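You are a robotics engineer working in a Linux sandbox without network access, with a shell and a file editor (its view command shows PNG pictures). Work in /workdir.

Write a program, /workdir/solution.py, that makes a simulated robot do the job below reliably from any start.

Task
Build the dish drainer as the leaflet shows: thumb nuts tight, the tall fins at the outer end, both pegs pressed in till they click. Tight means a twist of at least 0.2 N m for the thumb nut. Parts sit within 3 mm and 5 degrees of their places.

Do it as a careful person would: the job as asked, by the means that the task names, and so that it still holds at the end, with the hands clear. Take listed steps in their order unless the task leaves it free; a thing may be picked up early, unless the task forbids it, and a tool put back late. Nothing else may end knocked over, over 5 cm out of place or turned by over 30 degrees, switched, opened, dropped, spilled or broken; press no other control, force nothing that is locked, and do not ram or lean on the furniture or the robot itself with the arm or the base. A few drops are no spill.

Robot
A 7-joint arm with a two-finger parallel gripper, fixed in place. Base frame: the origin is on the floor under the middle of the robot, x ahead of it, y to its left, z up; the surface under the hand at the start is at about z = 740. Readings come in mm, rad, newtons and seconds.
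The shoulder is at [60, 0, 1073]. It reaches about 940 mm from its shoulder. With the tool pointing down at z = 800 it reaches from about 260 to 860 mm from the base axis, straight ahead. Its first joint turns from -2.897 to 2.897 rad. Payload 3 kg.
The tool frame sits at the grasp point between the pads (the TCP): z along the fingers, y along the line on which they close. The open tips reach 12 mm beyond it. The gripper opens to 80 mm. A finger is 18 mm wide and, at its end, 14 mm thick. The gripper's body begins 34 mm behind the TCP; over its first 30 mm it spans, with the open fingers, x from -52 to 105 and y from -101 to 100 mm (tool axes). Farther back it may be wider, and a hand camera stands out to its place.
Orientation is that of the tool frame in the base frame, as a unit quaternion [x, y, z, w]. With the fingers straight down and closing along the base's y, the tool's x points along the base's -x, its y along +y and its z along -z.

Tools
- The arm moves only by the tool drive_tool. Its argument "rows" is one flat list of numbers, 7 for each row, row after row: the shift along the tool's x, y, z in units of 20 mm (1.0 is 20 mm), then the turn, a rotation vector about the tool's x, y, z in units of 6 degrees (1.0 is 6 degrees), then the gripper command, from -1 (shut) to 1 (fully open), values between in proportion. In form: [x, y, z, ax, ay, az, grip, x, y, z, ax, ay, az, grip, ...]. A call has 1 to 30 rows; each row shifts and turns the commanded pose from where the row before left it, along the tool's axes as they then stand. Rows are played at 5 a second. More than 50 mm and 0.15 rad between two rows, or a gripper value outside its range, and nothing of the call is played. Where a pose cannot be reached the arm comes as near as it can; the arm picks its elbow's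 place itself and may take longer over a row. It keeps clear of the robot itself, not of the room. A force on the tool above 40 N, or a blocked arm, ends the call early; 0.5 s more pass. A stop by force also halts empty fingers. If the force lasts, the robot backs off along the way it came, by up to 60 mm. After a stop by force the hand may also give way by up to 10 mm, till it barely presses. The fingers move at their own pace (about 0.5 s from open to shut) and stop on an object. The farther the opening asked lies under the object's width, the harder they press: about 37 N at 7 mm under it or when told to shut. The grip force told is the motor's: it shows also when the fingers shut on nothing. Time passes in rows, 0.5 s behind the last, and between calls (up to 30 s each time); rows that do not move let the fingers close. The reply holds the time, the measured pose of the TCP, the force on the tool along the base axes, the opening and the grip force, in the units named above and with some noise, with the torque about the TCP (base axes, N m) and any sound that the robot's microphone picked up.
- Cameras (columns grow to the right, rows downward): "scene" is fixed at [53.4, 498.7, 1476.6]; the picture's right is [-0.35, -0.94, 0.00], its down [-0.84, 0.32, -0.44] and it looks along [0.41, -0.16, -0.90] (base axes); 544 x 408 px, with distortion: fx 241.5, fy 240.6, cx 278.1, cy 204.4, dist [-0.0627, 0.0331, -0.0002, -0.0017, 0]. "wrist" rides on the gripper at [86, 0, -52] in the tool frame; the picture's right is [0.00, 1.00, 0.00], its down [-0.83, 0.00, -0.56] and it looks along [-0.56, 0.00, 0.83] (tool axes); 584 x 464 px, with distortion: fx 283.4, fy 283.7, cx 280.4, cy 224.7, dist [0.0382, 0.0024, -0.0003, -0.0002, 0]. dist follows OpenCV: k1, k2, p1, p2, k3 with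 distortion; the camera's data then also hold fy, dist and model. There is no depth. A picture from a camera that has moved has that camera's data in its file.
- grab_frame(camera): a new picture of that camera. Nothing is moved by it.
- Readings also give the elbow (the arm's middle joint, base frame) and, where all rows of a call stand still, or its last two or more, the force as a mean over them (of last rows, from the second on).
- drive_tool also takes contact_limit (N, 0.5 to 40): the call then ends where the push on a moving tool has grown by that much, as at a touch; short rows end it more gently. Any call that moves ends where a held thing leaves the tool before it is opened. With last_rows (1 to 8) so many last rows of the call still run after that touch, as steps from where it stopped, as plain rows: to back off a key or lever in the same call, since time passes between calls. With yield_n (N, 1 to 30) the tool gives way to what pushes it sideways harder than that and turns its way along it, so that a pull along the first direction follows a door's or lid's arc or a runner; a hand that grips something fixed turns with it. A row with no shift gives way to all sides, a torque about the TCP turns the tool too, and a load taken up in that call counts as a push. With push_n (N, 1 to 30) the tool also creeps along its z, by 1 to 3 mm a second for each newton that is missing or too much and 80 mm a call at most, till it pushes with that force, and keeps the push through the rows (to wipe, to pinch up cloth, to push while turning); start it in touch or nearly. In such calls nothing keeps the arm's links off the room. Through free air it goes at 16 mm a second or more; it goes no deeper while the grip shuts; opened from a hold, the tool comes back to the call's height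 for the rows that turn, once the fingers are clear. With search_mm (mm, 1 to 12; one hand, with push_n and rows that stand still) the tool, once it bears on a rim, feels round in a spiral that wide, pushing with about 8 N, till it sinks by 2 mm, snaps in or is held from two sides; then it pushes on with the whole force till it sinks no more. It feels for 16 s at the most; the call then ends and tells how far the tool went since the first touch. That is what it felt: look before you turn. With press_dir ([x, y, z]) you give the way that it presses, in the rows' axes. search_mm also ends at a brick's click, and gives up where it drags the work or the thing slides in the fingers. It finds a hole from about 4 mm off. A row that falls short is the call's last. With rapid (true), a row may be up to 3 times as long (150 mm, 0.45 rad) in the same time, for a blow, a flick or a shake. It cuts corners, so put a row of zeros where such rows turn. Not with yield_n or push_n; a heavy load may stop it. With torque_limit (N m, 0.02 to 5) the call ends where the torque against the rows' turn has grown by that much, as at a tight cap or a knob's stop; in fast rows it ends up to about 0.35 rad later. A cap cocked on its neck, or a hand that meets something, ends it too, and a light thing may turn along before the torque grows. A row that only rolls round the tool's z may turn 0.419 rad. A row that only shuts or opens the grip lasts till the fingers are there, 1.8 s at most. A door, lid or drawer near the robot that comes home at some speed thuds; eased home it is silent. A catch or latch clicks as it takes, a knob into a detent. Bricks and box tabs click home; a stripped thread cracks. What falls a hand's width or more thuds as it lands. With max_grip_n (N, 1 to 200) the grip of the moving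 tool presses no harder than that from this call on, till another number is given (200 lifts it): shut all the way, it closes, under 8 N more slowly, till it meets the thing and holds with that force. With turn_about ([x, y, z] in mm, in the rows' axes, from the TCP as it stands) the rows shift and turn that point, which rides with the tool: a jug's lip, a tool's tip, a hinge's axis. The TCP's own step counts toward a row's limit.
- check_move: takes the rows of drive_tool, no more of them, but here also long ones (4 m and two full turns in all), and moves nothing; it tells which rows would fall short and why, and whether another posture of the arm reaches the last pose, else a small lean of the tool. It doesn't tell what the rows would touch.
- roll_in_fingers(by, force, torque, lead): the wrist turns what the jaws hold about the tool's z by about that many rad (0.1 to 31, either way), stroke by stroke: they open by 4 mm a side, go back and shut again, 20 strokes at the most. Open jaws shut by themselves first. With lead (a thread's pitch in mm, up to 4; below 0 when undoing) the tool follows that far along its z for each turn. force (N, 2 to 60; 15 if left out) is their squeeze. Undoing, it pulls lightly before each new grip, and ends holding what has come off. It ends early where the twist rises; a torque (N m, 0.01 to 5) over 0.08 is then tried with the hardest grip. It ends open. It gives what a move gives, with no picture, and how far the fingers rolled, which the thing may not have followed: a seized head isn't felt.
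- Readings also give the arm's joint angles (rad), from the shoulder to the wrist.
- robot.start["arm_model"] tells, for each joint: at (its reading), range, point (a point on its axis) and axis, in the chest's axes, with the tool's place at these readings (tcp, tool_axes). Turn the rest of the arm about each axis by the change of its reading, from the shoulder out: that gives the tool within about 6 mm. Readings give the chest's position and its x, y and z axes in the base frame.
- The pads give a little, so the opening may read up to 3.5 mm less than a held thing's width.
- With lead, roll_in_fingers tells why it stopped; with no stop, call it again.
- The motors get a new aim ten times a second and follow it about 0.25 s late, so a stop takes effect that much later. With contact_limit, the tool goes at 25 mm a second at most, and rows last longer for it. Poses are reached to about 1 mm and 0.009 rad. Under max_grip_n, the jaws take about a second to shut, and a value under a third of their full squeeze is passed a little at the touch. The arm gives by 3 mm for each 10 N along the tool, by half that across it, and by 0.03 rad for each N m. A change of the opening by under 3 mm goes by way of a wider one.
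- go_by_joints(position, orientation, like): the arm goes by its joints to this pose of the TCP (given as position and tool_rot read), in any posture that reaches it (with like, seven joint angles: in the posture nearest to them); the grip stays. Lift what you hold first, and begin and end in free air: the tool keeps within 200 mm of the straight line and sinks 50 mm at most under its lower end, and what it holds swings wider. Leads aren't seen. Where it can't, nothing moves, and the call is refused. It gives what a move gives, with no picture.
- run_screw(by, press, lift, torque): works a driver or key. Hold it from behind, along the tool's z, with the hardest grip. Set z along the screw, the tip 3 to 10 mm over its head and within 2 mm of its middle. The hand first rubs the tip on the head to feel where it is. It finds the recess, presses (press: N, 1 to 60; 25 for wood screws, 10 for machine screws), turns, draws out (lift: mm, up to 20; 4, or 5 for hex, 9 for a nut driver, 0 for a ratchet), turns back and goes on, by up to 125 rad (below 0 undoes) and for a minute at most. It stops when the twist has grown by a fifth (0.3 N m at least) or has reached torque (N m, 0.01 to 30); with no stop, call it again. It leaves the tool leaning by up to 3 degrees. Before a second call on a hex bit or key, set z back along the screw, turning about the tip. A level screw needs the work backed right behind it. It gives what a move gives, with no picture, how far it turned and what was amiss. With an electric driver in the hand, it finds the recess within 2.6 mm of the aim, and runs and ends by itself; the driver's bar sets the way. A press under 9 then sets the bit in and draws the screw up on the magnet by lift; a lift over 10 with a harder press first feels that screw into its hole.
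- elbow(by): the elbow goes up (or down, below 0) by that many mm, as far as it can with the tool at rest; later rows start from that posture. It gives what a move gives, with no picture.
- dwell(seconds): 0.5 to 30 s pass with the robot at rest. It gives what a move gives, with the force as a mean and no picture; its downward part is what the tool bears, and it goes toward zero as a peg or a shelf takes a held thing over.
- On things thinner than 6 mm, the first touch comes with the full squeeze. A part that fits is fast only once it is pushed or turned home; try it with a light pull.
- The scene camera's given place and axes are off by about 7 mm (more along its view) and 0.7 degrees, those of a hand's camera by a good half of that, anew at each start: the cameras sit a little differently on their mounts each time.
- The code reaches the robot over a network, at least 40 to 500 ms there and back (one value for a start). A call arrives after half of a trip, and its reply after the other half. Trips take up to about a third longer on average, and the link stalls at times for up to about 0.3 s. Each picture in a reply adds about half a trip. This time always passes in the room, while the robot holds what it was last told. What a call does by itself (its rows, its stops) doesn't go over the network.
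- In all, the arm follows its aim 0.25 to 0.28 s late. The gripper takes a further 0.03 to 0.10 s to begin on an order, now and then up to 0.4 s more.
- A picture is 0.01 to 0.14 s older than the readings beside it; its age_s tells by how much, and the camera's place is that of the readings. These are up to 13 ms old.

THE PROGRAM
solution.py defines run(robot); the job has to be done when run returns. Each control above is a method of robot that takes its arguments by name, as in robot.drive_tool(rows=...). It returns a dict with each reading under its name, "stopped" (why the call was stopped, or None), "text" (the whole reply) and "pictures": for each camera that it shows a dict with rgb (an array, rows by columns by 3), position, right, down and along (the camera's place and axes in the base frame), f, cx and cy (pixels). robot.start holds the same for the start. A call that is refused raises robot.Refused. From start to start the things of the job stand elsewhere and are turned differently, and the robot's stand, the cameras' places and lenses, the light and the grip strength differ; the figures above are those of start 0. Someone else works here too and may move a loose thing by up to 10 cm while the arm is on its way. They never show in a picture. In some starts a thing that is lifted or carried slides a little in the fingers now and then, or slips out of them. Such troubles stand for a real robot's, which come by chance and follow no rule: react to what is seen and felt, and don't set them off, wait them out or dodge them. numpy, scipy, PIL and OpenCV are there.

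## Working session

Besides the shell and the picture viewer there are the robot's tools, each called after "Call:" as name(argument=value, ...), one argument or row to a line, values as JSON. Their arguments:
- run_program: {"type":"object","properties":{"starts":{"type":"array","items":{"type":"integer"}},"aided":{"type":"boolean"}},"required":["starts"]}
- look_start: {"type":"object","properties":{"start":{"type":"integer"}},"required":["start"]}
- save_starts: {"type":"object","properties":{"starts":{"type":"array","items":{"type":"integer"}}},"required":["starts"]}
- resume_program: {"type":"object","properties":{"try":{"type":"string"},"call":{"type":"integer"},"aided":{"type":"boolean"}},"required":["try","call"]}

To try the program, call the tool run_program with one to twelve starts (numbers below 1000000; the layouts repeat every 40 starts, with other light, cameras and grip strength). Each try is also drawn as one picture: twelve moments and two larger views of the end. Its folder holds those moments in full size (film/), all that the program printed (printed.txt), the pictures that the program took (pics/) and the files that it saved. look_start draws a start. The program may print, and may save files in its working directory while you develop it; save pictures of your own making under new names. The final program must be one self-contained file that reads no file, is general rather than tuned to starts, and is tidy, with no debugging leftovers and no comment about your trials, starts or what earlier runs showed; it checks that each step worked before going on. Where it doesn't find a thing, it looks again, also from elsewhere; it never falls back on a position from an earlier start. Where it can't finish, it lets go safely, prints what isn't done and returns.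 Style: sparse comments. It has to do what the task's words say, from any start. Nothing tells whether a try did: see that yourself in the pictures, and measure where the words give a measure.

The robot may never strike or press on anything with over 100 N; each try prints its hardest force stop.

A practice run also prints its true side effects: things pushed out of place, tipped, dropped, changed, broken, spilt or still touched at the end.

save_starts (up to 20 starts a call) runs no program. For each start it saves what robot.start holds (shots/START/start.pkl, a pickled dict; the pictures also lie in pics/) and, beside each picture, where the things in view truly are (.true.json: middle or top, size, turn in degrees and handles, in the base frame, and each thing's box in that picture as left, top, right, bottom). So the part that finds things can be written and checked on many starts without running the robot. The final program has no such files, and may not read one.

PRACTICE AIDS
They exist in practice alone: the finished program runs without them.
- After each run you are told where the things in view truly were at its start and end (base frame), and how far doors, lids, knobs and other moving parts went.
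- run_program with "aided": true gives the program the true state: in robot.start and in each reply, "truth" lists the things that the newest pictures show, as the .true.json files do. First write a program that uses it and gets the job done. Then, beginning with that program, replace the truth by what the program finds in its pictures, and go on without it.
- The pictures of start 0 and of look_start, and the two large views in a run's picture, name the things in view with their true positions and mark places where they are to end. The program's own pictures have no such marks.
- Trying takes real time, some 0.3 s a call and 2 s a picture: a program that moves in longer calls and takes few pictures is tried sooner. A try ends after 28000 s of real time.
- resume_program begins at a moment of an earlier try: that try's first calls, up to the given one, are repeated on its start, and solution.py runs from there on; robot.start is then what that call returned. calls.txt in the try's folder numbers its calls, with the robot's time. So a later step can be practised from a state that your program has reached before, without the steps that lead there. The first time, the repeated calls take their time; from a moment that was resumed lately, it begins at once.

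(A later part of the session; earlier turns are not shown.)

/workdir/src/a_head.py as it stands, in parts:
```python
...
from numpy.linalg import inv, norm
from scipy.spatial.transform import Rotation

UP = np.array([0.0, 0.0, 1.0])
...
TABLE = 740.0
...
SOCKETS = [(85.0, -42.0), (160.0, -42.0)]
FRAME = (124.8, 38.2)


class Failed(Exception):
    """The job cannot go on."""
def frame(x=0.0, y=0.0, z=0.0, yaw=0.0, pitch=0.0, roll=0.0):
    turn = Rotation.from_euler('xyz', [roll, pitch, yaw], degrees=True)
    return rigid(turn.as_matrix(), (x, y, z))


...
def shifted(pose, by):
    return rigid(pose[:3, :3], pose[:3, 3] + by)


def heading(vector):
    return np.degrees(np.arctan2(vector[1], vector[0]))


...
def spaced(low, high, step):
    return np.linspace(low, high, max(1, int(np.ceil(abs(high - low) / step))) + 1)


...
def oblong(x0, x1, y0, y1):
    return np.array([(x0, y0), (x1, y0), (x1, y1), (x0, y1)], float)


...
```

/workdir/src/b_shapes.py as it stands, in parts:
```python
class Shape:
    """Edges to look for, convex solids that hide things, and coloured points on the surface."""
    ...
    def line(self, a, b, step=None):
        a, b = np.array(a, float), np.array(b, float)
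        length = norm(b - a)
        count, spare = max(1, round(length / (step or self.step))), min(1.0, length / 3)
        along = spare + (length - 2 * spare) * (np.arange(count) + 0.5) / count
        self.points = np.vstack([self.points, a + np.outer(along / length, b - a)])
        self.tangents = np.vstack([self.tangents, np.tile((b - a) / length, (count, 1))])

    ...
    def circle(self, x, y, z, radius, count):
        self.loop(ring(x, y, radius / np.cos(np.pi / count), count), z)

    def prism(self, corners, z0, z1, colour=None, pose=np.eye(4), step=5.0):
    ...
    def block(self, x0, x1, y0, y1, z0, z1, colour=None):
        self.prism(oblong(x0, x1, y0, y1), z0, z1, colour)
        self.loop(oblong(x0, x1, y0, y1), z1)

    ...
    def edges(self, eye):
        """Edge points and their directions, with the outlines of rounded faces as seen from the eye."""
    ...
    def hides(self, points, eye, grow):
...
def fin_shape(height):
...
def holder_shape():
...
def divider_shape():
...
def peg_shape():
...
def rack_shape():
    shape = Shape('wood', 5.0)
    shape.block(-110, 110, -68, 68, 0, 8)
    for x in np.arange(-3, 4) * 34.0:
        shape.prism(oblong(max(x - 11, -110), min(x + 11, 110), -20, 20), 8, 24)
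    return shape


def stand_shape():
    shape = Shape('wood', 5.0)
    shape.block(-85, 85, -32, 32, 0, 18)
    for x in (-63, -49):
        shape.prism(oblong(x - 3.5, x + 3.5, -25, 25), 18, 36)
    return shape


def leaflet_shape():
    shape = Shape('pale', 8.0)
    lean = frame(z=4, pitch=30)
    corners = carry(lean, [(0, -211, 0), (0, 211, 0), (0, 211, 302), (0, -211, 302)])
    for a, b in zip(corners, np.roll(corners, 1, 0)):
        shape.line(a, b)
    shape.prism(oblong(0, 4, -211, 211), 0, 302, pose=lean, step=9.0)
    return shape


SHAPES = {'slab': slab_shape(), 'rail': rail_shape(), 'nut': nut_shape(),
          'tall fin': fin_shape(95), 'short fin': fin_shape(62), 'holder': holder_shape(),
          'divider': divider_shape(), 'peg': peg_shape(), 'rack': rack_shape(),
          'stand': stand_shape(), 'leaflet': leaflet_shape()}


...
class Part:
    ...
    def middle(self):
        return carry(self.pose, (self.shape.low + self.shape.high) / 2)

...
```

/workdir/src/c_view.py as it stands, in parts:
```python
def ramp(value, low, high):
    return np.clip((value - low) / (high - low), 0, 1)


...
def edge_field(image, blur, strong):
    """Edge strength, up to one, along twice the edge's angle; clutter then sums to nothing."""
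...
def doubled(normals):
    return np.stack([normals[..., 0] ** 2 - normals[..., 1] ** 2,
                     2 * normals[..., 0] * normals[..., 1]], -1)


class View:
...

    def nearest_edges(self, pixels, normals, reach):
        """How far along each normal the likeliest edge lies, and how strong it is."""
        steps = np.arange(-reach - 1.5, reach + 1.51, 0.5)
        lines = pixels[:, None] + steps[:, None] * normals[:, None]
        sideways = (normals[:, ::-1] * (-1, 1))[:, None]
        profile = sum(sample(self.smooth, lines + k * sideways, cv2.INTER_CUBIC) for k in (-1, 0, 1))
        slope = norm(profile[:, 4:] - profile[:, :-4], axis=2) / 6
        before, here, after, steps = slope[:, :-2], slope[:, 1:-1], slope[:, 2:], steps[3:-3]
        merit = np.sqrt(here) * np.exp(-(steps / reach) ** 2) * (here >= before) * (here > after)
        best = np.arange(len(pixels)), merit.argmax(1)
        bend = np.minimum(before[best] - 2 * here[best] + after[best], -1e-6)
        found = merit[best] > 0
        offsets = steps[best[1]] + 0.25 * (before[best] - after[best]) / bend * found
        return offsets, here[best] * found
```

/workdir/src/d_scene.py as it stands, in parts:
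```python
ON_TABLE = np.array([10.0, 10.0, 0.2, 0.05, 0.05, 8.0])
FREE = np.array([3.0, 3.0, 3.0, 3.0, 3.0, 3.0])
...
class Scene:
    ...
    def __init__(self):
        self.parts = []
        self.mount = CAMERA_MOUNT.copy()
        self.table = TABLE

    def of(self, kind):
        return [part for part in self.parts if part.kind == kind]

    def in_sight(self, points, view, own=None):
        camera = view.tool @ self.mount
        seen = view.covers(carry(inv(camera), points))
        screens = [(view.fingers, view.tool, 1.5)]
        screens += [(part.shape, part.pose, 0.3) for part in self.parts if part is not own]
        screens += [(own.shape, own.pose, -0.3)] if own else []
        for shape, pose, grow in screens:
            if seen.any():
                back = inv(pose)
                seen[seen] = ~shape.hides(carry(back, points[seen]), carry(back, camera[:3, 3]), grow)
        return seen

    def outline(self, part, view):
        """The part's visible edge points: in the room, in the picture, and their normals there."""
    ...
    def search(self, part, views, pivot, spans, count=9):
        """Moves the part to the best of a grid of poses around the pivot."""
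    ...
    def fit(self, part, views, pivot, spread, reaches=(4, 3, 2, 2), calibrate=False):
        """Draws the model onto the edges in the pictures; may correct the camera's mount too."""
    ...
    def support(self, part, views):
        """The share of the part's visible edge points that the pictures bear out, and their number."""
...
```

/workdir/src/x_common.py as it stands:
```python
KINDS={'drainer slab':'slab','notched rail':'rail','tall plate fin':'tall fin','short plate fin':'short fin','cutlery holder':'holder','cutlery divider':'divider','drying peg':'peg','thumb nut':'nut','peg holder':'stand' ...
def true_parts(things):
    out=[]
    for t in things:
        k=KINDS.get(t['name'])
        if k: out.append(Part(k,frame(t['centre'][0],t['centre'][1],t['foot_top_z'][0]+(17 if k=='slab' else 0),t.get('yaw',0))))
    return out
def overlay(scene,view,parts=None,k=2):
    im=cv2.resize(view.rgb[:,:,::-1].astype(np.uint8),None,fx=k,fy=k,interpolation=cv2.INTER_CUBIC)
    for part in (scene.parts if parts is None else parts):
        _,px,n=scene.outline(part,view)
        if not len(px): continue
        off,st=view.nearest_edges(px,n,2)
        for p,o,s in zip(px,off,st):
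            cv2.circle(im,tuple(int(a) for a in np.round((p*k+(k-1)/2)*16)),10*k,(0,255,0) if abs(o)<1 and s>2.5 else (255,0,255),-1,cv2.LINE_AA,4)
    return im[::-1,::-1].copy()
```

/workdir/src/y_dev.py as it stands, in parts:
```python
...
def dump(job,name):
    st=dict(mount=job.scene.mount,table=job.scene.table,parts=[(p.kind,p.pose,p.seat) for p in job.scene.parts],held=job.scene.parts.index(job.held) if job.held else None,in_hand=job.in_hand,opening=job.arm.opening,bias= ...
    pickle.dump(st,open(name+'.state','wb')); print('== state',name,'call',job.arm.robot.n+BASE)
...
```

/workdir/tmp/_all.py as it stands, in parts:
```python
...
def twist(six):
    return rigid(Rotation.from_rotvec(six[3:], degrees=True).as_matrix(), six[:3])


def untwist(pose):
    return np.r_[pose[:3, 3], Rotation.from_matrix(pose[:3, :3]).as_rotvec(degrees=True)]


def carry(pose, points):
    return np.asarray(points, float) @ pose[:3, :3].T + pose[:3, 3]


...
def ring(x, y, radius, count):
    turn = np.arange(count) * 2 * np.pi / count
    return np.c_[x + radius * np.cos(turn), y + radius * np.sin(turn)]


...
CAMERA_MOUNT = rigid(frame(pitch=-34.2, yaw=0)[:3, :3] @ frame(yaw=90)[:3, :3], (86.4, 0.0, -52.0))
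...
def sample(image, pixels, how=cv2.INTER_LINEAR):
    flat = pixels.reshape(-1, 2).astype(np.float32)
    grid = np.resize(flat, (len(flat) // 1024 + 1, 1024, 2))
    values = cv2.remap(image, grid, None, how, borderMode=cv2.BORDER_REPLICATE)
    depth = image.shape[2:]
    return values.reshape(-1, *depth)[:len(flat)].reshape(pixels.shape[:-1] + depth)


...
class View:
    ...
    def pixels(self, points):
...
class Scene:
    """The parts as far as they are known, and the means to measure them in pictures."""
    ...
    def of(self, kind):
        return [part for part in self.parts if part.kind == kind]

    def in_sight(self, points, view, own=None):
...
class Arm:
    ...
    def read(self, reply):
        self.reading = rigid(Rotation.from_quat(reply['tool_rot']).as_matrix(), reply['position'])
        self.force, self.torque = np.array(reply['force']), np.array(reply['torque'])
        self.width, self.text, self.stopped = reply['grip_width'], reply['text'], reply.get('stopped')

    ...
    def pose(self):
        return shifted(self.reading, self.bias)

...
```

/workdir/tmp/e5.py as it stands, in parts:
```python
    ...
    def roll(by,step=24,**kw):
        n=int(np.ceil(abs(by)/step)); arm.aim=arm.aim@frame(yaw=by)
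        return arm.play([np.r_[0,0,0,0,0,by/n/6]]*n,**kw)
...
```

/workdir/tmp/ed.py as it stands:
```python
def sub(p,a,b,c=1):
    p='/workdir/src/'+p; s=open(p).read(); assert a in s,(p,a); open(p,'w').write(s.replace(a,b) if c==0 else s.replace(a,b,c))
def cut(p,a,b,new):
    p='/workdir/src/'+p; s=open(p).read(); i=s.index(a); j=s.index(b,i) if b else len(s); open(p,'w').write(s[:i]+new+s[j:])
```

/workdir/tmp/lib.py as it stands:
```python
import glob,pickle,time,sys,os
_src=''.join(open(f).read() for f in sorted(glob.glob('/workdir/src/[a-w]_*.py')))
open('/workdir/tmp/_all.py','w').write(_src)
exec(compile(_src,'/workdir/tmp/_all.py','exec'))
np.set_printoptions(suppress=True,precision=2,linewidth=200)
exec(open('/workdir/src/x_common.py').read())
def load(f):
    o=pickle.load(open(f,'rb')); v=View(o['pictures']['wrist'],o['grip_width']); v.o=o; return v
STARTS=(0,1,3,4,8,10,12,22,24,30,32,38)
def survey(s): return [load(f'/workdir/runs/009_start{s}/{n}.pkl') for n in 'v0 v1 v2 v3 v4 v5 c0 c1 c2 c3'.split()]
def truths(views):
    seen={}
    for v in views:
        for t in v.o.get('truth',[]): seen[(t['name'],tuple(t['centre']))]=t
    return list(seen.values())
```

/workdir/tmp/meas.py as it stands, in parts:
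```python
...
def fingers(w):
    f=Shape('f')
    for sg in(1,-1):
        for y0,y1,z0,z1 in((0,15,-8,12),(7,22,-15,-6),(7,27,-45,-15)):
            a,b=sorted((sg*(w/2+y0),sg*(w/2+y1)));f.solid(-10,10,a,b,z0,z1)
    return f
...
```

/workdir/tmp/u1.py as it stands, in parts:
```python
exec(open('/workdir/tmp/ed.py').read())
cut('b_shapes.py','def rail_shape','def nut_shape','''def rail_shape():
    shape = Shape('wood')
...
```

```bash
cd /workdir && cat >> tmp/lib.py <<'E'
GT=pickle.load(open('/workdir/tmp/gt.pkl','rb'))
def gt_scene(s):
    sc=Scene(); sc.mount=GT[s][0].copy(); sc.parts=[Part(k,p) for k,p in GT[s][1]]; sc.table=sc.of('slab')[0].pose[2,3]-17; return sc
E
cat > tmp/c1.py <<'E'
exec(open('/workdir/tmp/lib.py').read())
for s in STARTS:
    sc=gt_scene(s); V=survey(s); tabs=[]; D={}
    for v in V:
        px=v.rgb[180::4,::4].reshape(-1,3); sat=(px.max(1)-px.min(1))/px.max(1)
        t=np.median(px[(sat<0.22)&(px.mean(1)<135)&(px.mean(1)>45)],0); tabs.append(t)
    t=np.median(tabs,0)
    for v in V:
        for p in sc.parts:
            sk=p.shape.skin; mid=(p.shape.low+p.shape.high)/2
            m=sc.in_sight(p.skin,v,p)
            c=sample(v.rgb,v.pixels(carry(inv(v.tool@sc.mount),p.skin)))/t
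            for col in set(p.shape.paint):
                if col!='any' and p.kind in('slab','rail','nut','holder','tall fin','divider'): D.setdefault(p.kind[:4]+col,[]).append(c[m&(p.shape.paint==col)])
    print(s,t,np.array(tabs)[:,1])
    if s in (0,1,3,10,12):
      for k,c in D.items():
        c=np.vstack(c); f=np.c_[c.mean(1),(c[:,0]-c[:,2])/(c[:,0]+c[:,2]),(c[:,1]-c[:,0])/(c[:,1]+c[:,0])]
        print('   ',k,*np.percentile(f,[20,50,90],axis=0).T)
E
python3 tmp/c1.py
```

```text
0 [78.  83.  84.5] [100.5  94.   92.   83.   76.   76.   87.   81.   77.   83. ]
    slabpale [1.88 2.31 2.53] [0.09 0.09 0.09] [-0.05 -0.05 -0.04]
    slabgrey [1.2  1.42 1.73] [0.01 0.04 0.07] [-0.03 -0.02 -0.  ]
    railwood [0.78 1.13 1.72] [0.31 0.38 0.46] [-0.17 -0.15 -0.13]
    tallwood [0.87 1.2  1.58] [0.37 0.45 0.52] [-0.2  -0.18 -0.13]
    holdgrey [1.03 1.41 2.01] [-0.02 -0.01 -0.01] [0.   0.   0.01]
    diviteal [0.89 1.13 1.41] [-0.28 -0.17  0.18] [0.   0.17 0.32]
    nutteal [0.73 1.01 1.35] [-0.41 -0.32 -0.2 ] [0.24 0.32 0.44]
1 [85.  88.  88.5] [105.  93. 104.  87.  89.  87.  97.  77.  76.  72.]
    slabpale [1.99 2.35 2.67] [0.08 0.09 0.09] [-0.04 -0.04 -0.03]
    slabgrey [1.24 1.48 1.89] [0.01 0.03 0.07] [-0.03 -0.02 -0.  ]
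    railwood [0.92 1.33 1.84] [0.3  0.36 0.46] [-0.17 -0.15 -0.12]
    tallwood [0.79 1.2  1.7 ] [0.32 0.4  0.49] [-0.19 -0.17 -0.11]
    holdgrey [0.91 1.3  1.99] [-0.01 -0.01  0.01] [0.   0.   0.01]
    diviteal [0.84 0.99 1.33] [-0.39 -0.23  0.24] [0.03 0.24 0.41]
    nutteal [0.77 1.09 1.37] [-0.4  -0.32 -0.22] [0.24 0.31 0.42]
3 [75.  74.  67.5] [ 76.  74.  67.  64.  61. 111.  86.  74.  62.  75.]
    slabpale [2.04 2.38 2.66] [0.08 0.08 0.09] [-0.05 -0.04 -0.04]
    slabgrey [1.27 1.54 2.  ] [0.01 0.03 0.07] [-0.03 -0.02 -0.  ]
    railwood [0.7  1.01 1.68] [0.32 0.37 0.48] [-0.17 -0.15 -0.13]
    tallwood [0.76 1.07 1.48] [0.41 0.47 0.57] [-0.22 -0.19 -0.15]
    holdgrey [0.64 0.98 1.64] [-0.02 -0.01  0.01] [-0.    0.    0.01]
    diviteal [0.84 0.92 1.33] [-0.34 -0.21  0.08] [0.08 0.23 0.38]
    nutteal [0.64 0.91 1.33] [-0.41 -0.32 -0.18] [0.24 0.31 0.43]
4 [75.  77.  74.5] [75. 77. 77. 78. 86. 80. 85. 70. 76. 76.]
8 [87.5 92.5 94. ] [116.   99.  102.   78.   77.   94.   97.5  84.   69.   91. ]
10 [76.  68.5 63.5] [69. 68. 62. 70. 76. 78. 77. 67. 68. 64.]
    slabpale [1.93 2.32 2.62] [0.07 0.08 0.09] [-0.04 -0.04 -0.03]
    slabgrey [1.23 1.48 1.95] [0.   0.03 0.07] [-0.02 -0.01  0.  ]
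    railwood [0.76 1.06 1.78] [0.32 0.38 0.49] [-0.18 -0.15 -0.12]
    tallwood [0.8  1.14 1.65] [0.39 0.46 0.56] [-0.21 -0.18 -0.13]
    holdgrey [0.82 1.26 1.97] [-0.01 -0.    0.02] [-0.    0.    0.01]
    diviteal [0.78 0.9  1.28] [-0.38 -0.22  0.24] [0.01 0.24 0.41]
    nutteal [0.78 1.05 1.31] [-0.42 -0.35 -0.23] [0.26 0.34 0.44]
12 [85. 90. 86.] [ 85.  81.  81.  91. 103. 111. 115.  90.  87.  90.]
    slabpale [1.96 2.4  2.7 ] [0.07 0.07 0.08] [-0.04 -0.04 -0.03]
    slabgrey [1.2  1.55 2.07] [0.   0.03 0.06] [-0.02 -0.01  0.  ]
    railwood [0.79 1.12 1.67] [0.31 0.4  0.48] [-0.18 -0.16 -0.12]
    tallwood [0.71 1.09 1.41] [0.36 0.43 0.53] [-0.2  -0.17 -0.13]
    holdgrey [0.71 1.1  1.59] [-0.02 -0.01  0.01] [-0.    0.01  0.02]
    diviteal [0.71 0.81 1.26] [-0.35 -0.21  0.26] [-0.01  0.23  0.38]
    nutteal [0.7  0.97 1.25] [-0.44 -0.34 -0.2 ] [0.24 0.34 0.47]
22 [83.  82.5 77. ] [82. 91. 84. 84. 74. 71. 98. 71. 72. 83.]
24 [81.5 84.5 82. ] [ 96.  79.  75. 100.  90.  85. 103.  81.  81.  84.]
30 [85.5 83.  78.5] [107.  97.  92.  79.  70.  71.  96.  76.  76.  87.]
32 [72.5 74.5 75. ] [68. 77. 72. 70. 81. 76. 82. 74. 66. 75.]
38 [80.5 85.5 86.5] [80. 76. 83. 97. 90. 99. 93. 79. 75. 88.]
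```

```bash
cd /workdir && cat > tmp/u2.py <<'E'
exec(open('/workdir/tmp/ed.py').read())
sub('a_head.py','from scipy.spatial.transform','from scipy.spatial import cKDTree\nfrom scipy.spatial.transform')
sub('a_head.py','FRAME = (124.8, 38.2)\n','FRAME = (124.8, 38.2)\nRACK_SLOTS = [34.0 * (i - 2.5) for i in range(6)]\nFIN_HEIGHTS = {\'tall fin\': 95.0, \'short fin\': 62.0}\n')
sub('b_shapes.py',"""'tall fin': fin_shape(95), 'short fin': fin_shape(62), 'holder': holder_shape(),
          'divider': divider_shape(), 'peg': peg_shape(), 'rack': rack_shape(),
          'stand': stand_shape(), 'leaflet': leaflet_shape()}
""","""'holder': holder_shape(), 'divider': divider_shape(), 'peg': peg_shape(),
          'rack': rack_shape(), 'stand': stand_shape(), 'leaflet': leaflet_shape(),
          **{kind: fin_shape(height) for kind, height in FIN_HEIGHTS.items()}}
""")
sub('d_scene.py',"        self.table = TABLE\n","        self.table = TABLE\n        self.tint = np.ones(3)\n")
open('/workdir/src/d_scene.py','w').write(open('/workdir/src/d_scene.py').read() ) if 0 else None
sub('d_scene.py',"    def in_sight(",'''    def balance(self, views):
        """Takes the grey table top as the neutral colour."""
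        rgb = np.vstack([view.rgb[view.size[1] // 3::4, ::4].reshape(-1, 3) for view in views])
        grey = (np.ptp(rgb, axis=1) < 0.25 * rgb.max(1)) & (abs(rgb.mean(1) - 90) < 45)
        self.tint = np.median(rgb[grey] / rgb[grey].mean(1, keepdims=True), axis=0)

    def shade(self, rgb, colour):
        """How much like the named colour these pixels are, from 0 to 1."""
        red, green, blue = np.moveaxis(rgb / self.tint.astype(np.float32) + 3, -1, 0)
        warmth = (red - blue) / (red + blue)
        wood, teal = ramp(warmth, 0.16, 0.25), ramp((green - red) / (green + red), 0.06, 0.14)
        if colour in ('wood', 'teal'):
            return wood if colour == 'wood' else teal
        return (1 - wood) * (1 - teal) * (ramp(green, 110, 145) if colour == 'pale'
                                          else ramp(warmth, 0.09, 0.05))

    def in_sight(''')
open('/workdir/src/d_scene.py','a').write('''    def hue(self, part, views):
        """The share of the part's visible surface that has the colour it should have."""
        hits = total = 0
        skip = len(part.shape.skin) // 300 + 1
        skin, paint = part.skin[::skip], part.shape.paint[::skip]
        for view in views:
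            seen = self.in_sight(skin, view, part)
            rgb = sample(view.rgb, view.pixels(carry(inv(view.tool @ self.mount), skin)))
            for colour in set(paint) - {'any'}:
                shade = self.shade(rgb[seen & (paint == colour)], colour)
                hits, total = hits + shade.sum(), total + len(shade)
        return hits / max(total, 1)

    def likeness(self, part, views):
        share, count = self.support(part, views)
        return share * ramp(self.hue(part, views), 0.15, 0.6) * ramp(count, 0, 16)

    def best_views(self, part, views, count=4):
        def worth(view):
            distance = norm((view.tool @ self.mount)[:3, 3] - part.middle)
            return len(self.outline(part, view)[0]) / distance
        return sorted(views, key=worth, reverse=True)[:count]

    def settle(self, part, views, span=6.0, turn=3.0):
        """Fits a part that is roughly placed on level ground, and tells how well it is seen."""
        views = self.best_views(part, views)
        pivot = frame(*part.middle)
        self.search(part, views, pivot, (span, span, 0, 0, 0, turn * (part.kind not in ROUND)))
        self.fit(part, views, pivot, ON_TABLE * (1, 1, 1, 1, 1, 0.01 if part.kind in ROUND else 1))
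        return self.likeness(part, views)

    def overlaps(self, part):
        others = [other.skin for other in self.parts if other is not part]
        if not others:
            return False
        distance, _ = cKDTree(np.vstack(others)).query(part.skin[::3], distance_upper_bound=4.5)
        return np.isfinite(distance).mean() > 0.3


''')
sub('d_scene.py','\n\n\n    def hue','\n\n    def hue')
sub('d_scene.py',"ON_TABLE =","ROUND = ('nut', 'peg')\nON_TABLE =")
E
python3 tmp/u2.py; cat > src/e_find.py <<'E'
def hallmark(kind):
    """The shape by which a part is first spotted from above."""
    shape = Shape(SHAPES[kind].colour)
    if kind == 'rack':
        shape.block(-110, 110, -68, 68, 0, 8)
        for x, side, height in itertools.product(RACK_SLOTS, (-5, 5), FIN_HEIGHTS.values()):
            shape.line((x + side, -25, height + 7), (x + side, 25, height + 7))
    elif kind == 'leaflet':
        shape.prism(oblong(0, 40, -211, 211), 0, 4)
        shape.line((0, -211, 4), (0, 211, 4))
    else:
        return SHAPES[kind]
    return shape


def plan_of(shape, rest):
    """Layers of level edges with their normals, and points inside and just outside the outline."""
    eye = carry(inv(rest), 5000 * UP)
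    points, tangents = shape.edges(eye)
    seen = ~shape.hides(points + 1.5 * eye / norm(eye), eye, 0.6)
    points, tangents = carry(rest, points), tangents @ rest[:3, :3].T
    seen &= abs(tangents[:, 2]) < 0.25
    layers, total = [], seen.sum()
    while seen.any():
        layer = seen & (points[:, 2] > points[seen, 2].max() - 5)
        if layer.sum() > 0.2 * total:
            layers.append((points[layer, 2].mean(), points[layer, :2], tangents[layer, 1::-1] * (-1, 1)))
        seen &= ~layer
    flat = carry(rest, shape.skin)[:, :2]
    hull = cv2.convexHull(flat.astype(np.float32))
    spans = [spaced(low - 9, high + 9, 2.5) for low, high in zip(flat.min(0), flat.max(0))]
    grid = np.array(list(itertools.product(*spans)))
    depth = np.array([cv2.pointPolygonTest(hull, tuple(point), True) for point in grid])
    return layers, grid[(depth > 1) & (depth < 25)], grid[(depth < -3) & (depth > -9)]


def level_map(scene, views, grid, height, colour, blur):
    """Edges and colour on a level plane, averaged over the views."""
    points = np.dstack([grid, np.full(grid.shape[:2], height)])
    total, weight = np.zeros((*grid.shape[:2], 3), np.float32), np.full(grid.shape[:2], 0.4)
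    for view in views:
        local = carry(inv(view.tool @ scene.mount), points).astype(np.float32)
        pixels = view.pixels(local).astype(np.float32)
        rgb = cv2.remap(view.rgb, pixels, None, cv2.INTER_LINEAR, borderMode=cv2.BORDER_REPLICATE)
        free = cv2.remap(view.free(scene.mount), pixels, None, cv2.INTER_NEAREST)
        free *= (local[..., 2] > 20) * np.minimum(1, 450 / norm(local, axis=2)) ** 2
        total += np.dstack([edge_field(rgb, blur, 6.0), scene.shade(rgb, colour)]) * free[..., None]
        weight += free
    return (total / weight[..., None]).astype(np.float32)


def likely_places(scene, views, kind, rest, centre, reach):
    """Poses within reach of the centre at which such a part may lie, the likeliest first."""
    shape = hallmark(kind)
    layers, inside, outside = plan_of(shape, rest)
    radius = norm(outside, axis=1).max()
    cell = max(2.5, radius / 45)
    half, size = int(radius / cell) + 2, int(reach / cell)
    steps = cell * np.arange(-size - half, size + half + 1)
    grid = np.dstack(np.meshgrid(centre[0] + steps, centre[1] + steps))
    maps = [level_map(scene, views, grid, scene.table + z, shape.colour, 0.8) for z, _, _ in layers]
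    count = sum(len(points) for _, points, _ in layers)
    best, turns = np.full((2 * size + 1,) * 2, -9.0), np.zeros((2 * size + 1,) * 2)
    upright_round = kind in ROUND and abs(rest[2, 2]) > 0.9
    even = np.allclose(inside.mean(0), 0, atol=2) and kind != 'slab'
    for yaw in [0] if upright_round else np.arange(0, 180 if even else 360, min(10, 100 * cell / radius)):
        turn = frame(yaw=yaw)[:2, :2].T

        def cells(points):
            return tuple(np.round(points @ turn / cell + half).astype(int).T[::-1])

        merit = 0
        for (_, points, normals), image in zip(layers, maps):
            kernel = np.zeros((2 * half + 1, 2 * half + 1, 3), np.float32)
            np.add.at(kernel[..., :2], cells(points), 2 * doubled(normals @ turn) / count)
            if image is maps[-1] and shape.colour != 'grey':
                np.add.at(kernel[..., 2], cells(inside), 1 / len(inside))
                np.add.at(kernel[..., 2], cells(outside), -0.8 / len(outside))
            merit = merit + cv2.matchTemplate(image, kernel, cv2.TM_CCORR)
        turns[merit > best] = yaw
        best = np.maximum(best, merit)
    while best.max() > 0.12:
        row, column = map(int, np.unravel_index(best.argmax(), best.shape))
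        yield frame(*grid[row + half, column + half], scene.table, turns[row, column]) @ rest, best.max()
        cv2.circle(best, (column, row), int(14 / cell) + 1, -9.0, -1)


def resting(kind, pitch=0.0, roll=0.0, lift=0.0):
    pose = frame(pitch=pitch, roll=roll)
    skin = carry(pose, SHAPES[kind].skin)
    return shifted(pose, (*-(skin.min(0) + skin.max(0))[:2] / 2, lift - skin[:, 2].min()))


E
python3 - <<'E'
exec(open('/workdir/tmp/ed.py').read())
sub('c_view.py',"    def nearest_edges(",'''    def free(self, mount):
        """A mask of the picture without its border and the fingers."""
        mask = np.zeros(self.size[::-1], np.float32)
        mask[5:-14, 5:-5] = 1
        pixels = self.pixels(carry(inv(mount), self.fingers.skin)).clip(-2000, 2000)
        for finger in np.split(pixels.astype(np.int32), 2):
            cv2.fillConvexPoly(mask, cv2.convexHull(finger), 0)
        return cv2.erode(mask, np.ones((7, 7), np.uint8))

    def nearest_edges(''')
E
cat > tmp/c2.py <<'E'
exec(open('/workdir/tmp/lib.py').read())
kinds=sys.argv[1].split(',')
for s in map(int,sys.argv[2:]) if sys.argv[2:] else STARTS:
    g=gt_scene(s); V=survey(s); sc=Scene(); sc.balance(V)
    for kind in kinds:
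        t=time.time(); first=kind in('slab','leaflet')
        if not first: sc.mount,sc.table=g.mount,g.table
        rest=np.eye(4) if kind=='leaflet' else resting(kind)
        c=list(itertools.islice(likely_places(sc,V[:6] if first else V,kind,rest,(400,200) if kind=='slab' else g.of('slab')[0].middle,650),5))
        T=[p.pose for p in g.of(kind)]
        print(s,kind,'%.1fs'%(time.time()-t),' | '.join('%.2f '%m+('%.0f/%.0f'%min((norm((p-q)[:2,3]),(heading(p[:3,0])-heading(q[:3,0])+90)%180-90) for q in T) if T else '%.0f,%.0f,%.0f'%(*p[:2,3],heading(p[:3,0]))) for p,m in c))
E
python3 tmp/c2.py slab,leaflet,rack,stand,holder,rail,nut 0 12
```

```text
0 slab 4.5s 1.97 5/-1 | 1.48 22/1 | 1.40 14/-1 | 1.23 39/1 | 1.18 14/4
0 leaflet 1.9s 1.95 361,398,53 | 1.93 459,536,-127 | 1.92 474,527,-127 | 1.92 375,388,53 | 1.90 346,408,53
0 rack 6.6s 1.01 180,735,124 | 0.85 165,728,133 | 0.73 193,747,116 | 0.73 165,765,122 | 0.71 174,750,122
0 stand 4.1s 1.62 582,165,130 | 1.24 572,177,130 | 1.15 592,152,130 | 1.14 602,140,130 | 1.06 277,402,135
0 holder 1.8s 1.16 4/-1 | 0.82 56/-1 | 0.64 906/-82 | 0.64 12/3 | 0.64 908/-78
0 rail 4.6s 1.94 1/-0 | 1.81 0/-0 | 1.45 26/-0 | 1.35 53/-0 | 1.34 25/-0
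0 nut 0.6s 1.83 0/-5 | 1.82 1/-40 | 1.81 1/35 | 1.59 1/76 | 1.00 251/35
12 slab 3.4s 1.88 8/1 | 1.43 22/-1 | 1.36 13/1 | 1.22 40/-1 | 1.17 132/-1
12 leaflet 1.5s 2.01 528,287,44 | 2.00 513,302,44 | 1.93 498,317,44 | 1.92 543,272,44 | 1.89 484,331,44
12 rack 5.7s 1.55 342,584,140 | 1.22 330,572,140 | 1.16 366,562,140 | 1.15 317,605,140 | 1.10 327,587,144
12 stand 3.5s 1.28 797,126,137 | 1.16 532,554,140 | 1.13 330,609,56 | 1.12 310,626,51 | 1.11 260,254,137
12 holder 1.7s 1.33 2/-1 | 0.83 14/3 | 0.71 224/49 | 0.70 510/-36 | 0.69 558/-36
12 rail 4.3s 1.77 1/1 | 1.47 2/-0 | 1.22 27/1 | 1.20 26/1 | 1.19 53/1
12 nut 0.5s 1.83 1/45 | 1.82 1/41 | 1.61 1/72 | 1.01 286/72 | 0.95 223/72/workdir/tmp/_all.py:141: RuntimeWarning: divide by zero encountered in scalar divide
  half = np.arccos(min(1.0, radius / norm(toward)))
```

```bash
cd /workdir && cat > tmp/u3.py <<'E'
exec(open('/workdir/tmp/ed.py').read())
cut('e_find.py','def hallmark','def plan_of','''def hallmark(kind):
    """The shape by which a part is first spotted from above."""
    if kind != 'rack':
        return SHAPES[kind]
    shape = Shape('wood')
    shape.block(-110, 110, -68, 68, 0, 8)
    for x, side, height in itertools.product(RACK_SLOTS, (-5, 5), FIN_HEIGHTS.values()):
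        shape.line((x + side, -25, height + 7), (x + side, 25, height + 7))
    return shape


''')
sub('b_shapes.py','radius / norm(toward)','radius / (norm(toward) + 1e-9)')
cut('b_shapes.py','def leaflet_shape','SHAPES =','''LEAFLET = frame(z=4, pitch=30)


def leaflet_shape():
    shape = Shape('pale', 8.0)
    corners = carry(LEAFLET, [(0, -211, 0), (0, 211, 0), (0, 211, 302), (0, -211, 302)])
    for a, b in zip(corners, np.roll(corners, 1, 0)):
        shape.line(a, b)
    shape.prism(oblong(0, 4, -211, 211), 0, 302, pose=LEAFLET, step=9.0)
    return shape


''')
open('/workdir/src/e_find.py','a').write('''def spot(scene, views, kind, rest, centre, reach, count=1):
    """Adds up to so many parts of a kind that lie within reach of the centre to the scene."""
    found, doubtful = [], []
    for pose, _ in itertools.islice(likely_places(scene, views, kind, rest, centre, reach), 40):
        part = Part(kind, pose)
        if scene.overlaps(part):
            continue
        likeness = scene.settle(part, views)
        if likeness > 0.7 and not scene.overlaps(part):
            found.append(part)
            scene.parts.append(part)
        else:
            doubtful.append((likeness, part))
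        part.dbg = likeness
        if len(found) == count or len(doubtful) == 5:
            break
    for likeness, part in sorted(doubtful, key=lambda pair: -pair[0]):
        if len(found) < count and likeness > LIKE and not scene.overlaps(part):
            found.append(part)
            scene.parts.append(part)
    return found


def spot_slab(scene, views):
    """Finds the slab, and with it how the camera really sits on its mount."""
    best, most = None, LIKE
    for pose, _ in itertools.islice(likely_places(scene, views, 'slab', resting('slab'), (350, 200), 700), 2):
        for yaw in (0, 180):
            slab, scene.mount = Part('slab', pose @ frame(yaw=yaw)), CAMERA_MOUNT
            calibrate(scene, slab, scene.best_views(slab, views))
            likeness = scene.likeness(slab, views)
            if likeness > most:
                best, most = (slab, scene.mount), likeness
    slab, scene.mount = best or (None, CAMERA_MOUNT)
    if slab: slab.dbg = most
    return slab


def calibrate(scene, slab, views):
    scene.fit(slab, views, slab.pose, (10, 10, 3, 0.01, 0.01, 5), (12, 10, 8, 6, 4, 3, 2, 2), True)


def spot_leaflet(scene, views, slab):
    """Finds the leaflet, which leans back somewhere beyond the slab."""
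    out = slab.pose[:3, 1] * np.sign(slab.pose[:3, 1] @ slab.middle * (1, 1, 0) @ np.ones(3))
    base = frame(*slab.middle[:2], scene.table, heading(out))
    poses = np.array([base @ frame(x, y, 0, yaw) for x, y, yaw in itertools.product(
        range(84, 270, 8), range(-240, 241, 12), range(-24, 25, 3))])
    merit = np.zeros(len(poses))
    for margin in (-7, 7):
        edge = 211 + margin
        points = carry(LEAFLET, [(0, y, -margin) for y in spaced(-200, 200, 50)]
                       + [(0, y, z) for y in (-edge, edge) for z in spaced(10, 200, 40)])
        points = points @ poses[:, :3, :3].transpose(0, 2, 1) + poses[:, None, :3, 3]
        for view in views:
            local = carry(inv(view.tool @ scene.mount), points)
            free = view.free(scene.mount) * (scene.shade(view.rgb, 'pale') - 0.5)
            merit -= margin * (sample(free, view.pixels(local)) * (local[..., 2] > 20)).sum(1)
    leaflet = Part('leaflet', poses[merit.argmax()])
    leaflet.dbg = scene.settle(leaflet, views, 10)
    return leaflet


def spot_fins(scene, views, centre, reach):
    """Finds the rack, and tells the fins in its slots by their height."""
    for pose, _ in itertools.islice(likely_places(scene, views, 'rack', np.eye(4), centre, reach), 4):
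        rack = Part('rack', pose)
        if scene.overlaps(rack):
            continue
        close = scene.best_views(rack, views, 6)
        fins = [Part('short fin', pose @ frame(x, 0, 8)) for x in RACK_SLOTS]
        scene.parts += [rack] + fins
        for _ in range(2):
            for fin in fins:
                trials = []
                start = fin.pose
                for kind in FIN_HEIGHTS:
                    fin.kind, fin.shape, fin.pose = kind, SHAPES[kind], start
                    trials.append((scene.settle(fin, close, 7, 2), kind, fin.pose))
                fin.dbg, fin.kind, fin.pose = max(trials, key=lambda trial: trial[0])
                fin.shape = SHAPES[fin.kind]
                fin.other = min(t[0] for t in trials)
        if np.median([fin.dbg for fin in fins]) > LIKE:
            rack.dbg = scene.settle(rack, views)
            return fins
        del scene.parts[-7:]
    return []


''')
sub('e_find.py','def hallmark','LIKE = 0.4\n\n\ndef hallmark')
sub('e_find.py',"np.sign(slab.pose[:3, 1] @ slab.middle * (1, 1, 0) @ np.ones(3))","np.sign(slab.pose[:2, 1] @ slab.pose[:2, 3])")
E
python3 tmp/u3.py; cat > tmp/c3.py <<'E'
exec(open('/workdir/tmp/lib.py').read())
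for s in map(int,sys.argv[1:]) if sys.argv[1:] else STARTS:
    g=gt_scene(s); V=survey(s); sc=Scene(); sc.balance(V[:6]); T=[time.time()]
    slab=spot_slab(sc,V[:6]); sc.parts.append(slab); T.append(time.time())
    lf=spot_leaflet(sc,V[:6],slab); sc.parts.append(lf); T.append(time.time())
    calibrate(sc,slab,V); sc.table=slab.pose[2,3]-17; lf.dbg=sc.settle(lf,V)
    spot_fins(sc,V,slab.middle,600); T.append(time.time())
    spot(sc,V,'stand',resting('stand'),slab.middle,600); T.append(time.time())
    st=sc.of('stand')[0]
    for kind,n,lift in(('divider',1,18),('peg',2,6)): spot(sc,V,kind,resting(kind,lift=lift),st.middle,100,n)
    T.append(time.time())
    for kind,n in(('holder',1),('rail',2),('nut',4)): spot(sc,V,kind,resting(kind),slab.middle,600,n); T.append(time.time())
    print(s,np.diff(T).round(1),'leaflet rel',untwist(inv(slab.pose)@lf.pose).round())
    print('   ',' '.join('%s %.2f%s%s'%(p.kind[:3],p.dbg,'(%.2f)'%p.other if hasattr(p,'other') else '',':%.0f'%min(norm((p.pose-q.pose)[:3,3]) for q in g.of(p.kind)) if g.of(p.kind) else '') for p in sc.parts))
    pickle.dump((sc.mount,[(p.kind,p.pose) for p in sc.parts],sc.tint),open(f'/workdir/tmp/det{s}.pkl','wb'))
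E
export OMP_NUM_THREADS=1 OPENBLAS_NUM_THREADS=1; (python3 tmp/c3.py 0 1 3 4 8 10 > tmp/o1.txt 2>&1 & python3 tmp/c3.py 12 22 24 30 32 38 > tmp/o2.txt 2>&1; wait); cat tmp/o1.txt tmp/o2.txt
```

```text
0 [5.7 0.7 8.2 4.6 0.2 2.4 2.7 0.7] leaflet rel [ -91. -172.  -17.    0.    0. -107.]
    sla 0.80:0 lea 0.81 rac 0.78 sho 0.76(0.38):0 tal 0.92(0.52):0 tal 0.90(0.73):1 sho 0.87(0.33):1 sho 0.99(0.38):1 tal 0.94(0.51):0 sta 0.73 div 0.78:0 hol 0.78:0 rai 0.87:0 rai 0.88:0 nut 0.97:0 nut 0.99:0 nut 0.96:0 nut 0.99:0
1 [5.5 0.8 8.4 4.3 0.2 2.3 3.  0.8] leaflet rel [ 33. 158. -10.  -0.   0.  80.]
    sla 0.77:7 lea 0.78 rac 0.77 sho 0.79(0.42):7 tal 0.92(0.64):7 tal 0.93(0.53):8 sho 0.92(0.42):8 sho 0.94(0.39):8 tal 0.89(0.65):7 sta 0.58 div 0.86:7 hol 0.64:8 rai 0.86:7 rai 0.95:7 nut 1.00:7 nut 0.96:7 nut 0.93:7 nut 0.95:7
3 [ 5.1  1.  10.2  5.   0.2  3.4  3.6  0.9] leaflet rel [ 68. 197. -18.  -0.  -0.  89.]
    sla 0.91:0 lea 0.77 rac 0.75:1 sho 0.83(0.44):1 tal 0.86(0.51):0 tal 0.92(0.55):0 sho 0.90(0.47):1 sho 0.91(0.44):1 tal 0.93(0.51):1 sta 0.79:1 div 0.79:1 hol 0.69:1 rai 0.90:0 rai 0.89:0 nut 0.97:1 nut 0.95:1 nut 0.97:1 nut 0.97:1
4 [4.9 0.7 9.4 4.7 0.2 2.2 3.1 1. ] leaflet rel [ 36. 166. -17.  -0.   0.  87.]
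    sla 0.89:0 lea 0.96 rac 0.78 sho 0.79(0.38):0 tal 0.90(0.49):0 tal 0.93(0.85):2 sho 0.91(0.62):7 sho 0.96(0.46):0 tal 0.94(0.65):0 sta 0.68 div 0.88:0 hol 0.78:0 rai 0.92:0 rai 0.92:0 nut 0.96:0 nut 0.96:0 nut 0.93:0 nut 0.95:0
8 [ 5.5  0.9 12.3  4.9  0.5  2.   2.8  0.8] leaflet rel [-37. 138. -10.  -0.   0.  93.]
    sla 0.72:8 lea 0.69 rac 0.74 sho 0.85(0.40):8 tal 0.86(0.58):9 tal 0.85(0.63):9 sho 0.87(0.44):9 sho 0.77(0.32):9 tal 0.88(0.48):9 sta 0.70 div 0.67:9 hol 0.80:7 rai 0.77:8 rai 0.79:7 nut 0.99:8 nut 0.96:8 nut 0.98:8 nut 0.95:8
10 [ 6.   1.  11.9  5.9  0.3  2.8  3.7  0.9] leaflet rel [ 73. 121. -17.   0.   0.  89.]
    sla 0.90:0 lea 0.99 rac 0.81 sho 0.85(0.39):0 tal 0.95(0.50):0 tal 0.95(0.43):0 sho 0.91(0.36):0 sho 0.93(0.37):0 tal 0.90(0.53):0 sta 0.62 div 0.85:0 hol 0.73:0 rai 0.91:0 rai 0.87:0 nut 0.98:0 nut 0.99:0 nut 0.95:0 nut 0.93:0
12 [6.2 0.7 9.7 4.6 0.2 2.  2.6 0.8] leaflet rel [ 38. 189. -17.   0.   0.  83.]
    sla 0.90:0 lea 0.98 rac 0.81 sho 0.80(0.48):0 tal 0.91(0.68):0 tal 0.92(0.55):0 sho 0.93(0.35):0 sho 0.88(0.33):0 tal 0.94(0.63):0 sta 0.66 div 0.88:0 hol 0.86:0 rai 0.86:0 rai 0.87:0 nut 0.99:0 nut 0.97:0 nut 0.97:0 nut 0.90:0
22 [5.  0.7 9.1 3.9 0.1 2.2 2.9 1. ] leaflet rel [-122.  163.  -11.   -0.    0.   83.]
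    sla 0.75:7 lea 0.76 rac 0.81 sho 0.69(0.32):7 tal 0.73(0.57):7 tal 0.87(0.63):8 sho 0.89(0.51):8 sho 0.74(0.49):8 tal 0.86(0.69):7 sta 0.85 div 0.79:7 hol 0.74:7 rai 0.88:7 rai 0.73:7 nut 0.99:7 nut 0.97:7 nut 0.88:7 nut 0.99:7
24 [4.9 0.7 9.4 5.3 0.3 2.9 3.7 0.7] leaflet rel [129. 173. -17.  -0.   0.  95.]
    sla 0.86:0 lea 0.95 rac 0.70 sho 0.81(0.40):0 tal 0.90(0.48):0 tal 0.89(0.50):0 sho 0.87(0.46):0 sho 0.90(0.48):1 tal 0.90(0.63):0 sta 0.68 div 0.83:1 hol 0.71:2 rai 0.87:0 rai 0.83:0 nut 0.96:0 nut 0.97:0 nut 0.98:0 nut 0.96:0
30 [4.8 0.7 9.2 4.8 0.2 2.3 3.1 1. ] leaflet rel [  7. 176.  -9.  -0.   0.  92.]
    sla 0.75:9 lea 0.75 rac 0.85 sho 0.60(0.36):9 tal 0.82(0.58):9 tal 0.93(0.69):9 sho 0.91(0.44):9 sho 0.92(0.46):9 tal 0.92(0.51):9 sta 0.77 div 0.74:9 hol 0.79:9 rai 0.77:10 rai 0.77:9 nut 0.99:8 nut 0.79:8 nut 0.97:8 nut 0.82:8
32 [ 6.2  0.9 12.6  4.8  0.2  2.3  3.1  0.9] leaflet rel [-51. 179. -17.  -0.  -0.  88.]
    sla 0.92:0 lea 0.98 rac 0.78 sho 0.84(0.45):0 tal 0.91(0.52):0 tal 0.92(0.63):0 sho 0.95(0.49):0 sho 0.93(0.41):0 tal 0.91(0.59):0 sta 0.76 div 0.89:0 hol 0.73:0 rai 0.96:0 rai 0.89:0 nut 0.97:0 nut 0.99:0 nut 0.97:0 nut 0.96:0
38 [ 6.1  1.  11.3  5.8  0.3  2.8  3.4  1.1] leaflet rel [-66. 157. -17.  -0.   0.  91.]
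    sla 0.78:0 lea 0.83 rac 0.89 sho 0.82(0.38):0 tal 0.89(0.50):0 tal 0.94(0.50):1 sho 0.90(0.39):1 sho 0.92(0.35):1 tal 0.90(0.56):0 sta 0.79 div 0.87:0 hol 0.88:0 rai 0.95:0 rai 0.91:0 nut 0.97:0 nut 0.98:0 nut 0.92:0 nut 0.98:0
```

```bash
cd /workdir && python3 - <<'E'
import json,pickle,numpy as np
z=set(); p=[]
for s in range(40):
    d=json.load(open(f'shots/{s}/pics/000_scene.true.json'))['things']
    z|={t['foot_top_z'][0] for t in d if 'slab' in t['name']}
    st=pickle.load(open(f'shots/{s}/start.pkl','rb')); p.append(st['position']+[st['chest position'][2] if 'chest position' in st else 0])
print(z); p=np.array(p); print(p.min(0),p.max(0)); print([k for k in st]); print(st['arm_model'])
E
cat > tmp/u4.py <<'E'
exec(open('/workdir/tmp/ed.py').read())
sub('e_find.py',"""    if kind != 'rack':
        return SHAPES[kind]
    shape = Shape('wood')
    shape.block(-110, 110, -68, 68, 0, 8)
    for x, side, height in itertools.product(RACK_SLOTS, (-5, 5), FIN_HEIGHTS.values()):
        shape.line((x + side, -25, height + 7), (x + side, 25, height + 7))
    return shape
""","""    if kind == 'peg' and rest[2, 2] > 0.9:
        shape = Shape('teal')
        shape.prism(ring(0, 0, 8, 10), 0, 116)
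        shape.circle(0, 0, 116, 8.4, 16)
    elif kind == 'rack':
        shape = Shape('wood')
        shape.block(-110, 110, -68, 68, 0, 8)
        for x, side, height in itertools.product(RACK_SLOTS, (-5, 5), FIN_HEIGHTS.values()):
            shape.line((x + side, -25, height + 7), (x + side, 25, height + 7))
    else:
        shape = SHAPES[kind]
    return shape
""")
sub('e_find.py','def hallmark(kind)','def hallmark(kind, rest)')
sub('e_find.py','shape = hallmark(kind)','shape = hallmark(kind, rest)')
sub('e_find.py',"calibrate(scene, slab, scene.best_views(slab, views))","calibrate(scene, slab, scene.best_views(slab, views), 0.1)")
cut('e_find.py','def calibrate','def spot_leaflet','''def calibrate(scene, slab, views, height_spread):
    spread = (10, 10, height_spread, 0.01, 0.01, 5)
    scene.fit(slab, views, slab.pose, spread, (12, 10, 8, 6, 4, 3, 2, 2), calibrate=True)


''')
cut('e_find.py',"        for _ in range(2):\n            for fin in fins","        if np.median","""        for span in (8, 2):
            for fin, x in zip(fins, RACK_SLOTS):
                trials = []
                for kind in FIN_HEIGHTS:
                    fin.kind, fin.shape, fin.pose = kind, SHAPES[kind], rack.pose @ frame(x, 0, 8)
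                    trials.append((scene.settle(fin, close, span, span / 4), kind, fin.pose))
                fin.dbg, fin.kind, fin.pose = max(trials, key=lambda trial: trial[0])
                fin.shape = SHAPES[fin.kind]
                fin.other = min(t[0] for t in trials)
            offsets = [untwist(inv(rack.pose) @ fin.pose @ frame(-x, 0, -8))
                       for fin, x in zip(fins, RACK_SLOTS)]
            rack.pose = rack.pose @ twist(np.median(offsets, axis=0))
""")
sub('e_find.py',"rack.dbg = scene.settle(rack, views)","rack.dbg = scene.likeness(rack, views)")
E
python3 tmp/u4.py; sed -i 's/calibrate(sc,slab,V);/calibrate(sc,slab,V,5);/' tmp/c3.py
export OMP_NUM_THREADS=1 OPENBLAS_NUM_THREADS=1; (python3 tmp/c3.py 0 1 3 4 8 10 > tmp/o1.txt 2>&1 & python3 tmp/c3.py 12 22 24 30 32 38 > tmp/o2.txt 2>&1; wait); cat tmp/o1.txt tmp/o2.txt | grep -v leaflet
```

```text
{740.0}
[  -8.4 -187.8  980.6 1072.8] [ 523.2  538.9 1089.6 1073.2]
['stopped', 'text', 'time_s', 'position', 'tool_rot', 'force', 'torque', 'grip_width', 'grip_force', 'joint angles', 'elbow', 'chest position', 'chest axes', 'pictures', 'arm_model']
{'at': [-0.185, -0.52639, -0.02391, 2.55603, -0.01326, 1.11212, -0.20001], 'range': [[-2.86234, 2.86234], [-1.72788, 1.72788], [-2.86234, 2.86234], [0.10472, 3.03687], [-2.86234, 2.86234], [-0.57596, 3.12414], [-3.64774, 2.07694]], 'point': [[60.0, 0.0, 0.0], [60.0, 0.0, 0.0], [-96.1, 29.2, 273.2], [-26.3, 14.2, 314.7], [346.7, -62.5, 218.5], [346.7, -62.5, 218.5], [432.9, -80.0, 111.5]], 'axis': [[0.0, 0.0, 1.0], [0.184, 0.9829, 0.0], [-0.4939, 0.0925, 0.8646], [0.2043, 0.9788, 0.012], [0.8787, -0.178, -0.4429], [0.1985, 0.9801, 0.0001], [-0.0001, 0.0001, -1.0]], 'slides': [False, False, False, False, False, False, False], 'tcp': [432.9, -80.0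, 11.5], 'tool_axes': [[-1.0, -0.0001, 0.0001], [-0.0001, 1.0, 0.0001], [-0.0001, 0.0001, -1.0]]}
    sla 0.80:0 lea 0.81 rac 0.52 sho 0.76(0.37):0 tal 0.92(0.40):0 tal 0.90(0.71):1 sho 0.87(0.40):1 sho 0.99(0.39):1 tal 0.93(0.57):0 sta 0.73 div 0.79:0 peg 0.84:0 peg 0.89:56 hol 0.78:0 rai 0.87:0 rai 0.88:0 nut 0.97:0 nut 0.99:0 nut 0.96:0 nut 0.99:0
    sla 0.78:7 lea 0.78 rac 0.63 sho 0.80(0.39):8 tal 0.93(0.63):8 tal 0.93(0.50):8 sho 0.91(0.42):8 sho 0.94(0.40):8 tal 0.89(0.65):8 sta 0.58 div 0.86:7 peg 0.75:7 peg 0.88:58 hol 0.64:8 rai 0.86:7 rai 0.95:7 nut 1.00:7 nut 0.96:7 nut 0.93:7 nut 0.95:7
    sla 0.91:0 lea 0.95 rac 0.69:5 sho 0.83(0.43):1 tal 0.86(0.52):0 tal 0.92(0.48):0 sho 0.90(0.47):1 sho 0.91(0.43):1 tal 0.93(0.53):1 sta 0.79:1 div 0.79:1 peg 0.86:1 peg 0.95:1 hol 0.68:1 rai 0.90:0 rai 0.89:0 nut 0.97:1 nut 0.95:1 nut 0.97:1 nut 0.97:1
    sla 0.89:0 lea 0.96 rac 0.78 sho 0.81(0.38):0 tal 0.90(0.59):0 tal 0.94(0.87):3 sho 0.84(0.58):6 sho 0.95(0.48):0 tal 0.94(0.76):0 sta 0.68 div 0.88:0 peg 0.79:0 peg 0.93:56 hol 0.78:0 rai 0.92:0 rai 0.92:0 nut 0.96:0 nut 0.96:0 nut 0.93:0 nut 0.95:0
    sla 0.72:8 lea 0.69 rac 0.66 sho 0.84(0.42):8 tal 0.86(0.58):9 tal 0.84(0.62):9 sho 0.87(0.44):9 sho 0.78(0.32):9 tal 0.89(0.48):9 sta 0.70 div 0.67:9 peg 0.87:9 peg 0.91:58 hol 0.80:7 rai 0.77:8 rai 0.79:8 nut 0.99:8 nut 0.96:8 nut 0.97:8 nut 0.95:8
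    sla 0.90:0 lea 0.99 rac 0.54 sho 0.85(0.39):0 tal 0.95(0.50):0 tal 0.95(0.43):0 sho 0.91(0.37):0 sho 0.93(0.37):0 tal 0.90(0.55):0 sta 0.63 div 0.85:0 peg 0.90:0 peg 0.94:1 hol 0.74:0 rai 0.91:0 rai 0.87:0 nut 0.98:0 nut 0.99:0 nut 0.95:0 nut 0.93:0
    sla 0.85:0 lea 0.98 rac 0.58 sho 0.80(0.46):0 tal 0.91(0.69):0 tal 0.92(0.45):0 sho 0.92(0.34):0 sho 0.88(0.34):0 tal 0.94(0.63):0 sta 0.66 div 0.88:0 peg 0.87:0 peg 0.83:55 hol 0.86:0 rai 0.86:0 rai 0.87:0 nut 0.99:0 nut 0.97:0 nut 0.97:0 nut 0.90:0
    sla 0.75:7 lea 0.76 rac 0.68 sho 0.70(0.33):7 tal 0.73(0.58):8 tal 0.87(0.63):8 sho 0.88(0.49):8 sho 0.75(0.52):8 tal 0.87(0.60):7 sta 0.85 div 0.79:7 peg 0.85:58 peg 0.89:7 hol 0.74:7 rai 0.88:7 rai 0.73:7 nut 0.99:7 nut 0.97:7 nut 0.88:7 nut 0.99:7
    sla 0.86:0 lea 0.95 rac 0.52 sho 0.81(0.40):0 tal 0.90(0.48):0 tal 0.90(0.52):0 sho 0.88(0.49):0 sho 0.90(0.46):1 tal 0.90(0.62):0 sta 0.68 div 0.83:1 peg 0.71:0 peg 0.83:56 hol 0.73:1 rai 0.87:0 rai 0.83:0 nut 0.96:0 nut 0.96:0 nut 0.98:0 nut 0.96:0
    sla 0.74:9 lea 0.75 rac 0.65 sho 0.60(0.38):9 tal 0.82(0.57):9 tal 0.92(0.69):9 sho 0.92(0.43):9 sho 0.92(0.46):9 tal 0.92(0.55):9 sta 0.78 div 0.74:9 peg 0.85:9 peg 0.82:8 hol 0.78:9 rai 0.77:10 rai 0.77:9 nut 0.99:8 nut 0.79:8 nut 0.97:8 nut 0.82:9
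    sla 0.92:0 lea 0.98 rac 0.73 sho 0.84(0.45):0 tal 0.92(0.51):0 tal 0.92(0.59):0 sho 0.94(0.49):0 sho 0.93(0.44):0 tal 0.91(0.54):0 sta 0.76 div 0.89:0 peg 0.90:0 peg 0.80:0 hol 0.73:0 rai 0.96:0 rai 0.89:0 nut 0.97:0 nut 0.99:0 nut 0.97:0 nut 0.96:0
    sla 0.78:0 lea 0.83 rac 0.60 sho 0.82(0.37):0 tal 0.89(0.49):0 tal 0.94(0.59):1 sho 0.90(0.37):1 sho 0.92(0.42):1 tal 0.90(0.56):1 sta 0.79 div 0.87:0 peg 0.90:56 peg 0.91:0 hol 0.88:0 rai 0.95:0 rai 0.91:0 nut 0.97:0 nut 0.98:0 nut 0.92:0 nut 0.98:0
```

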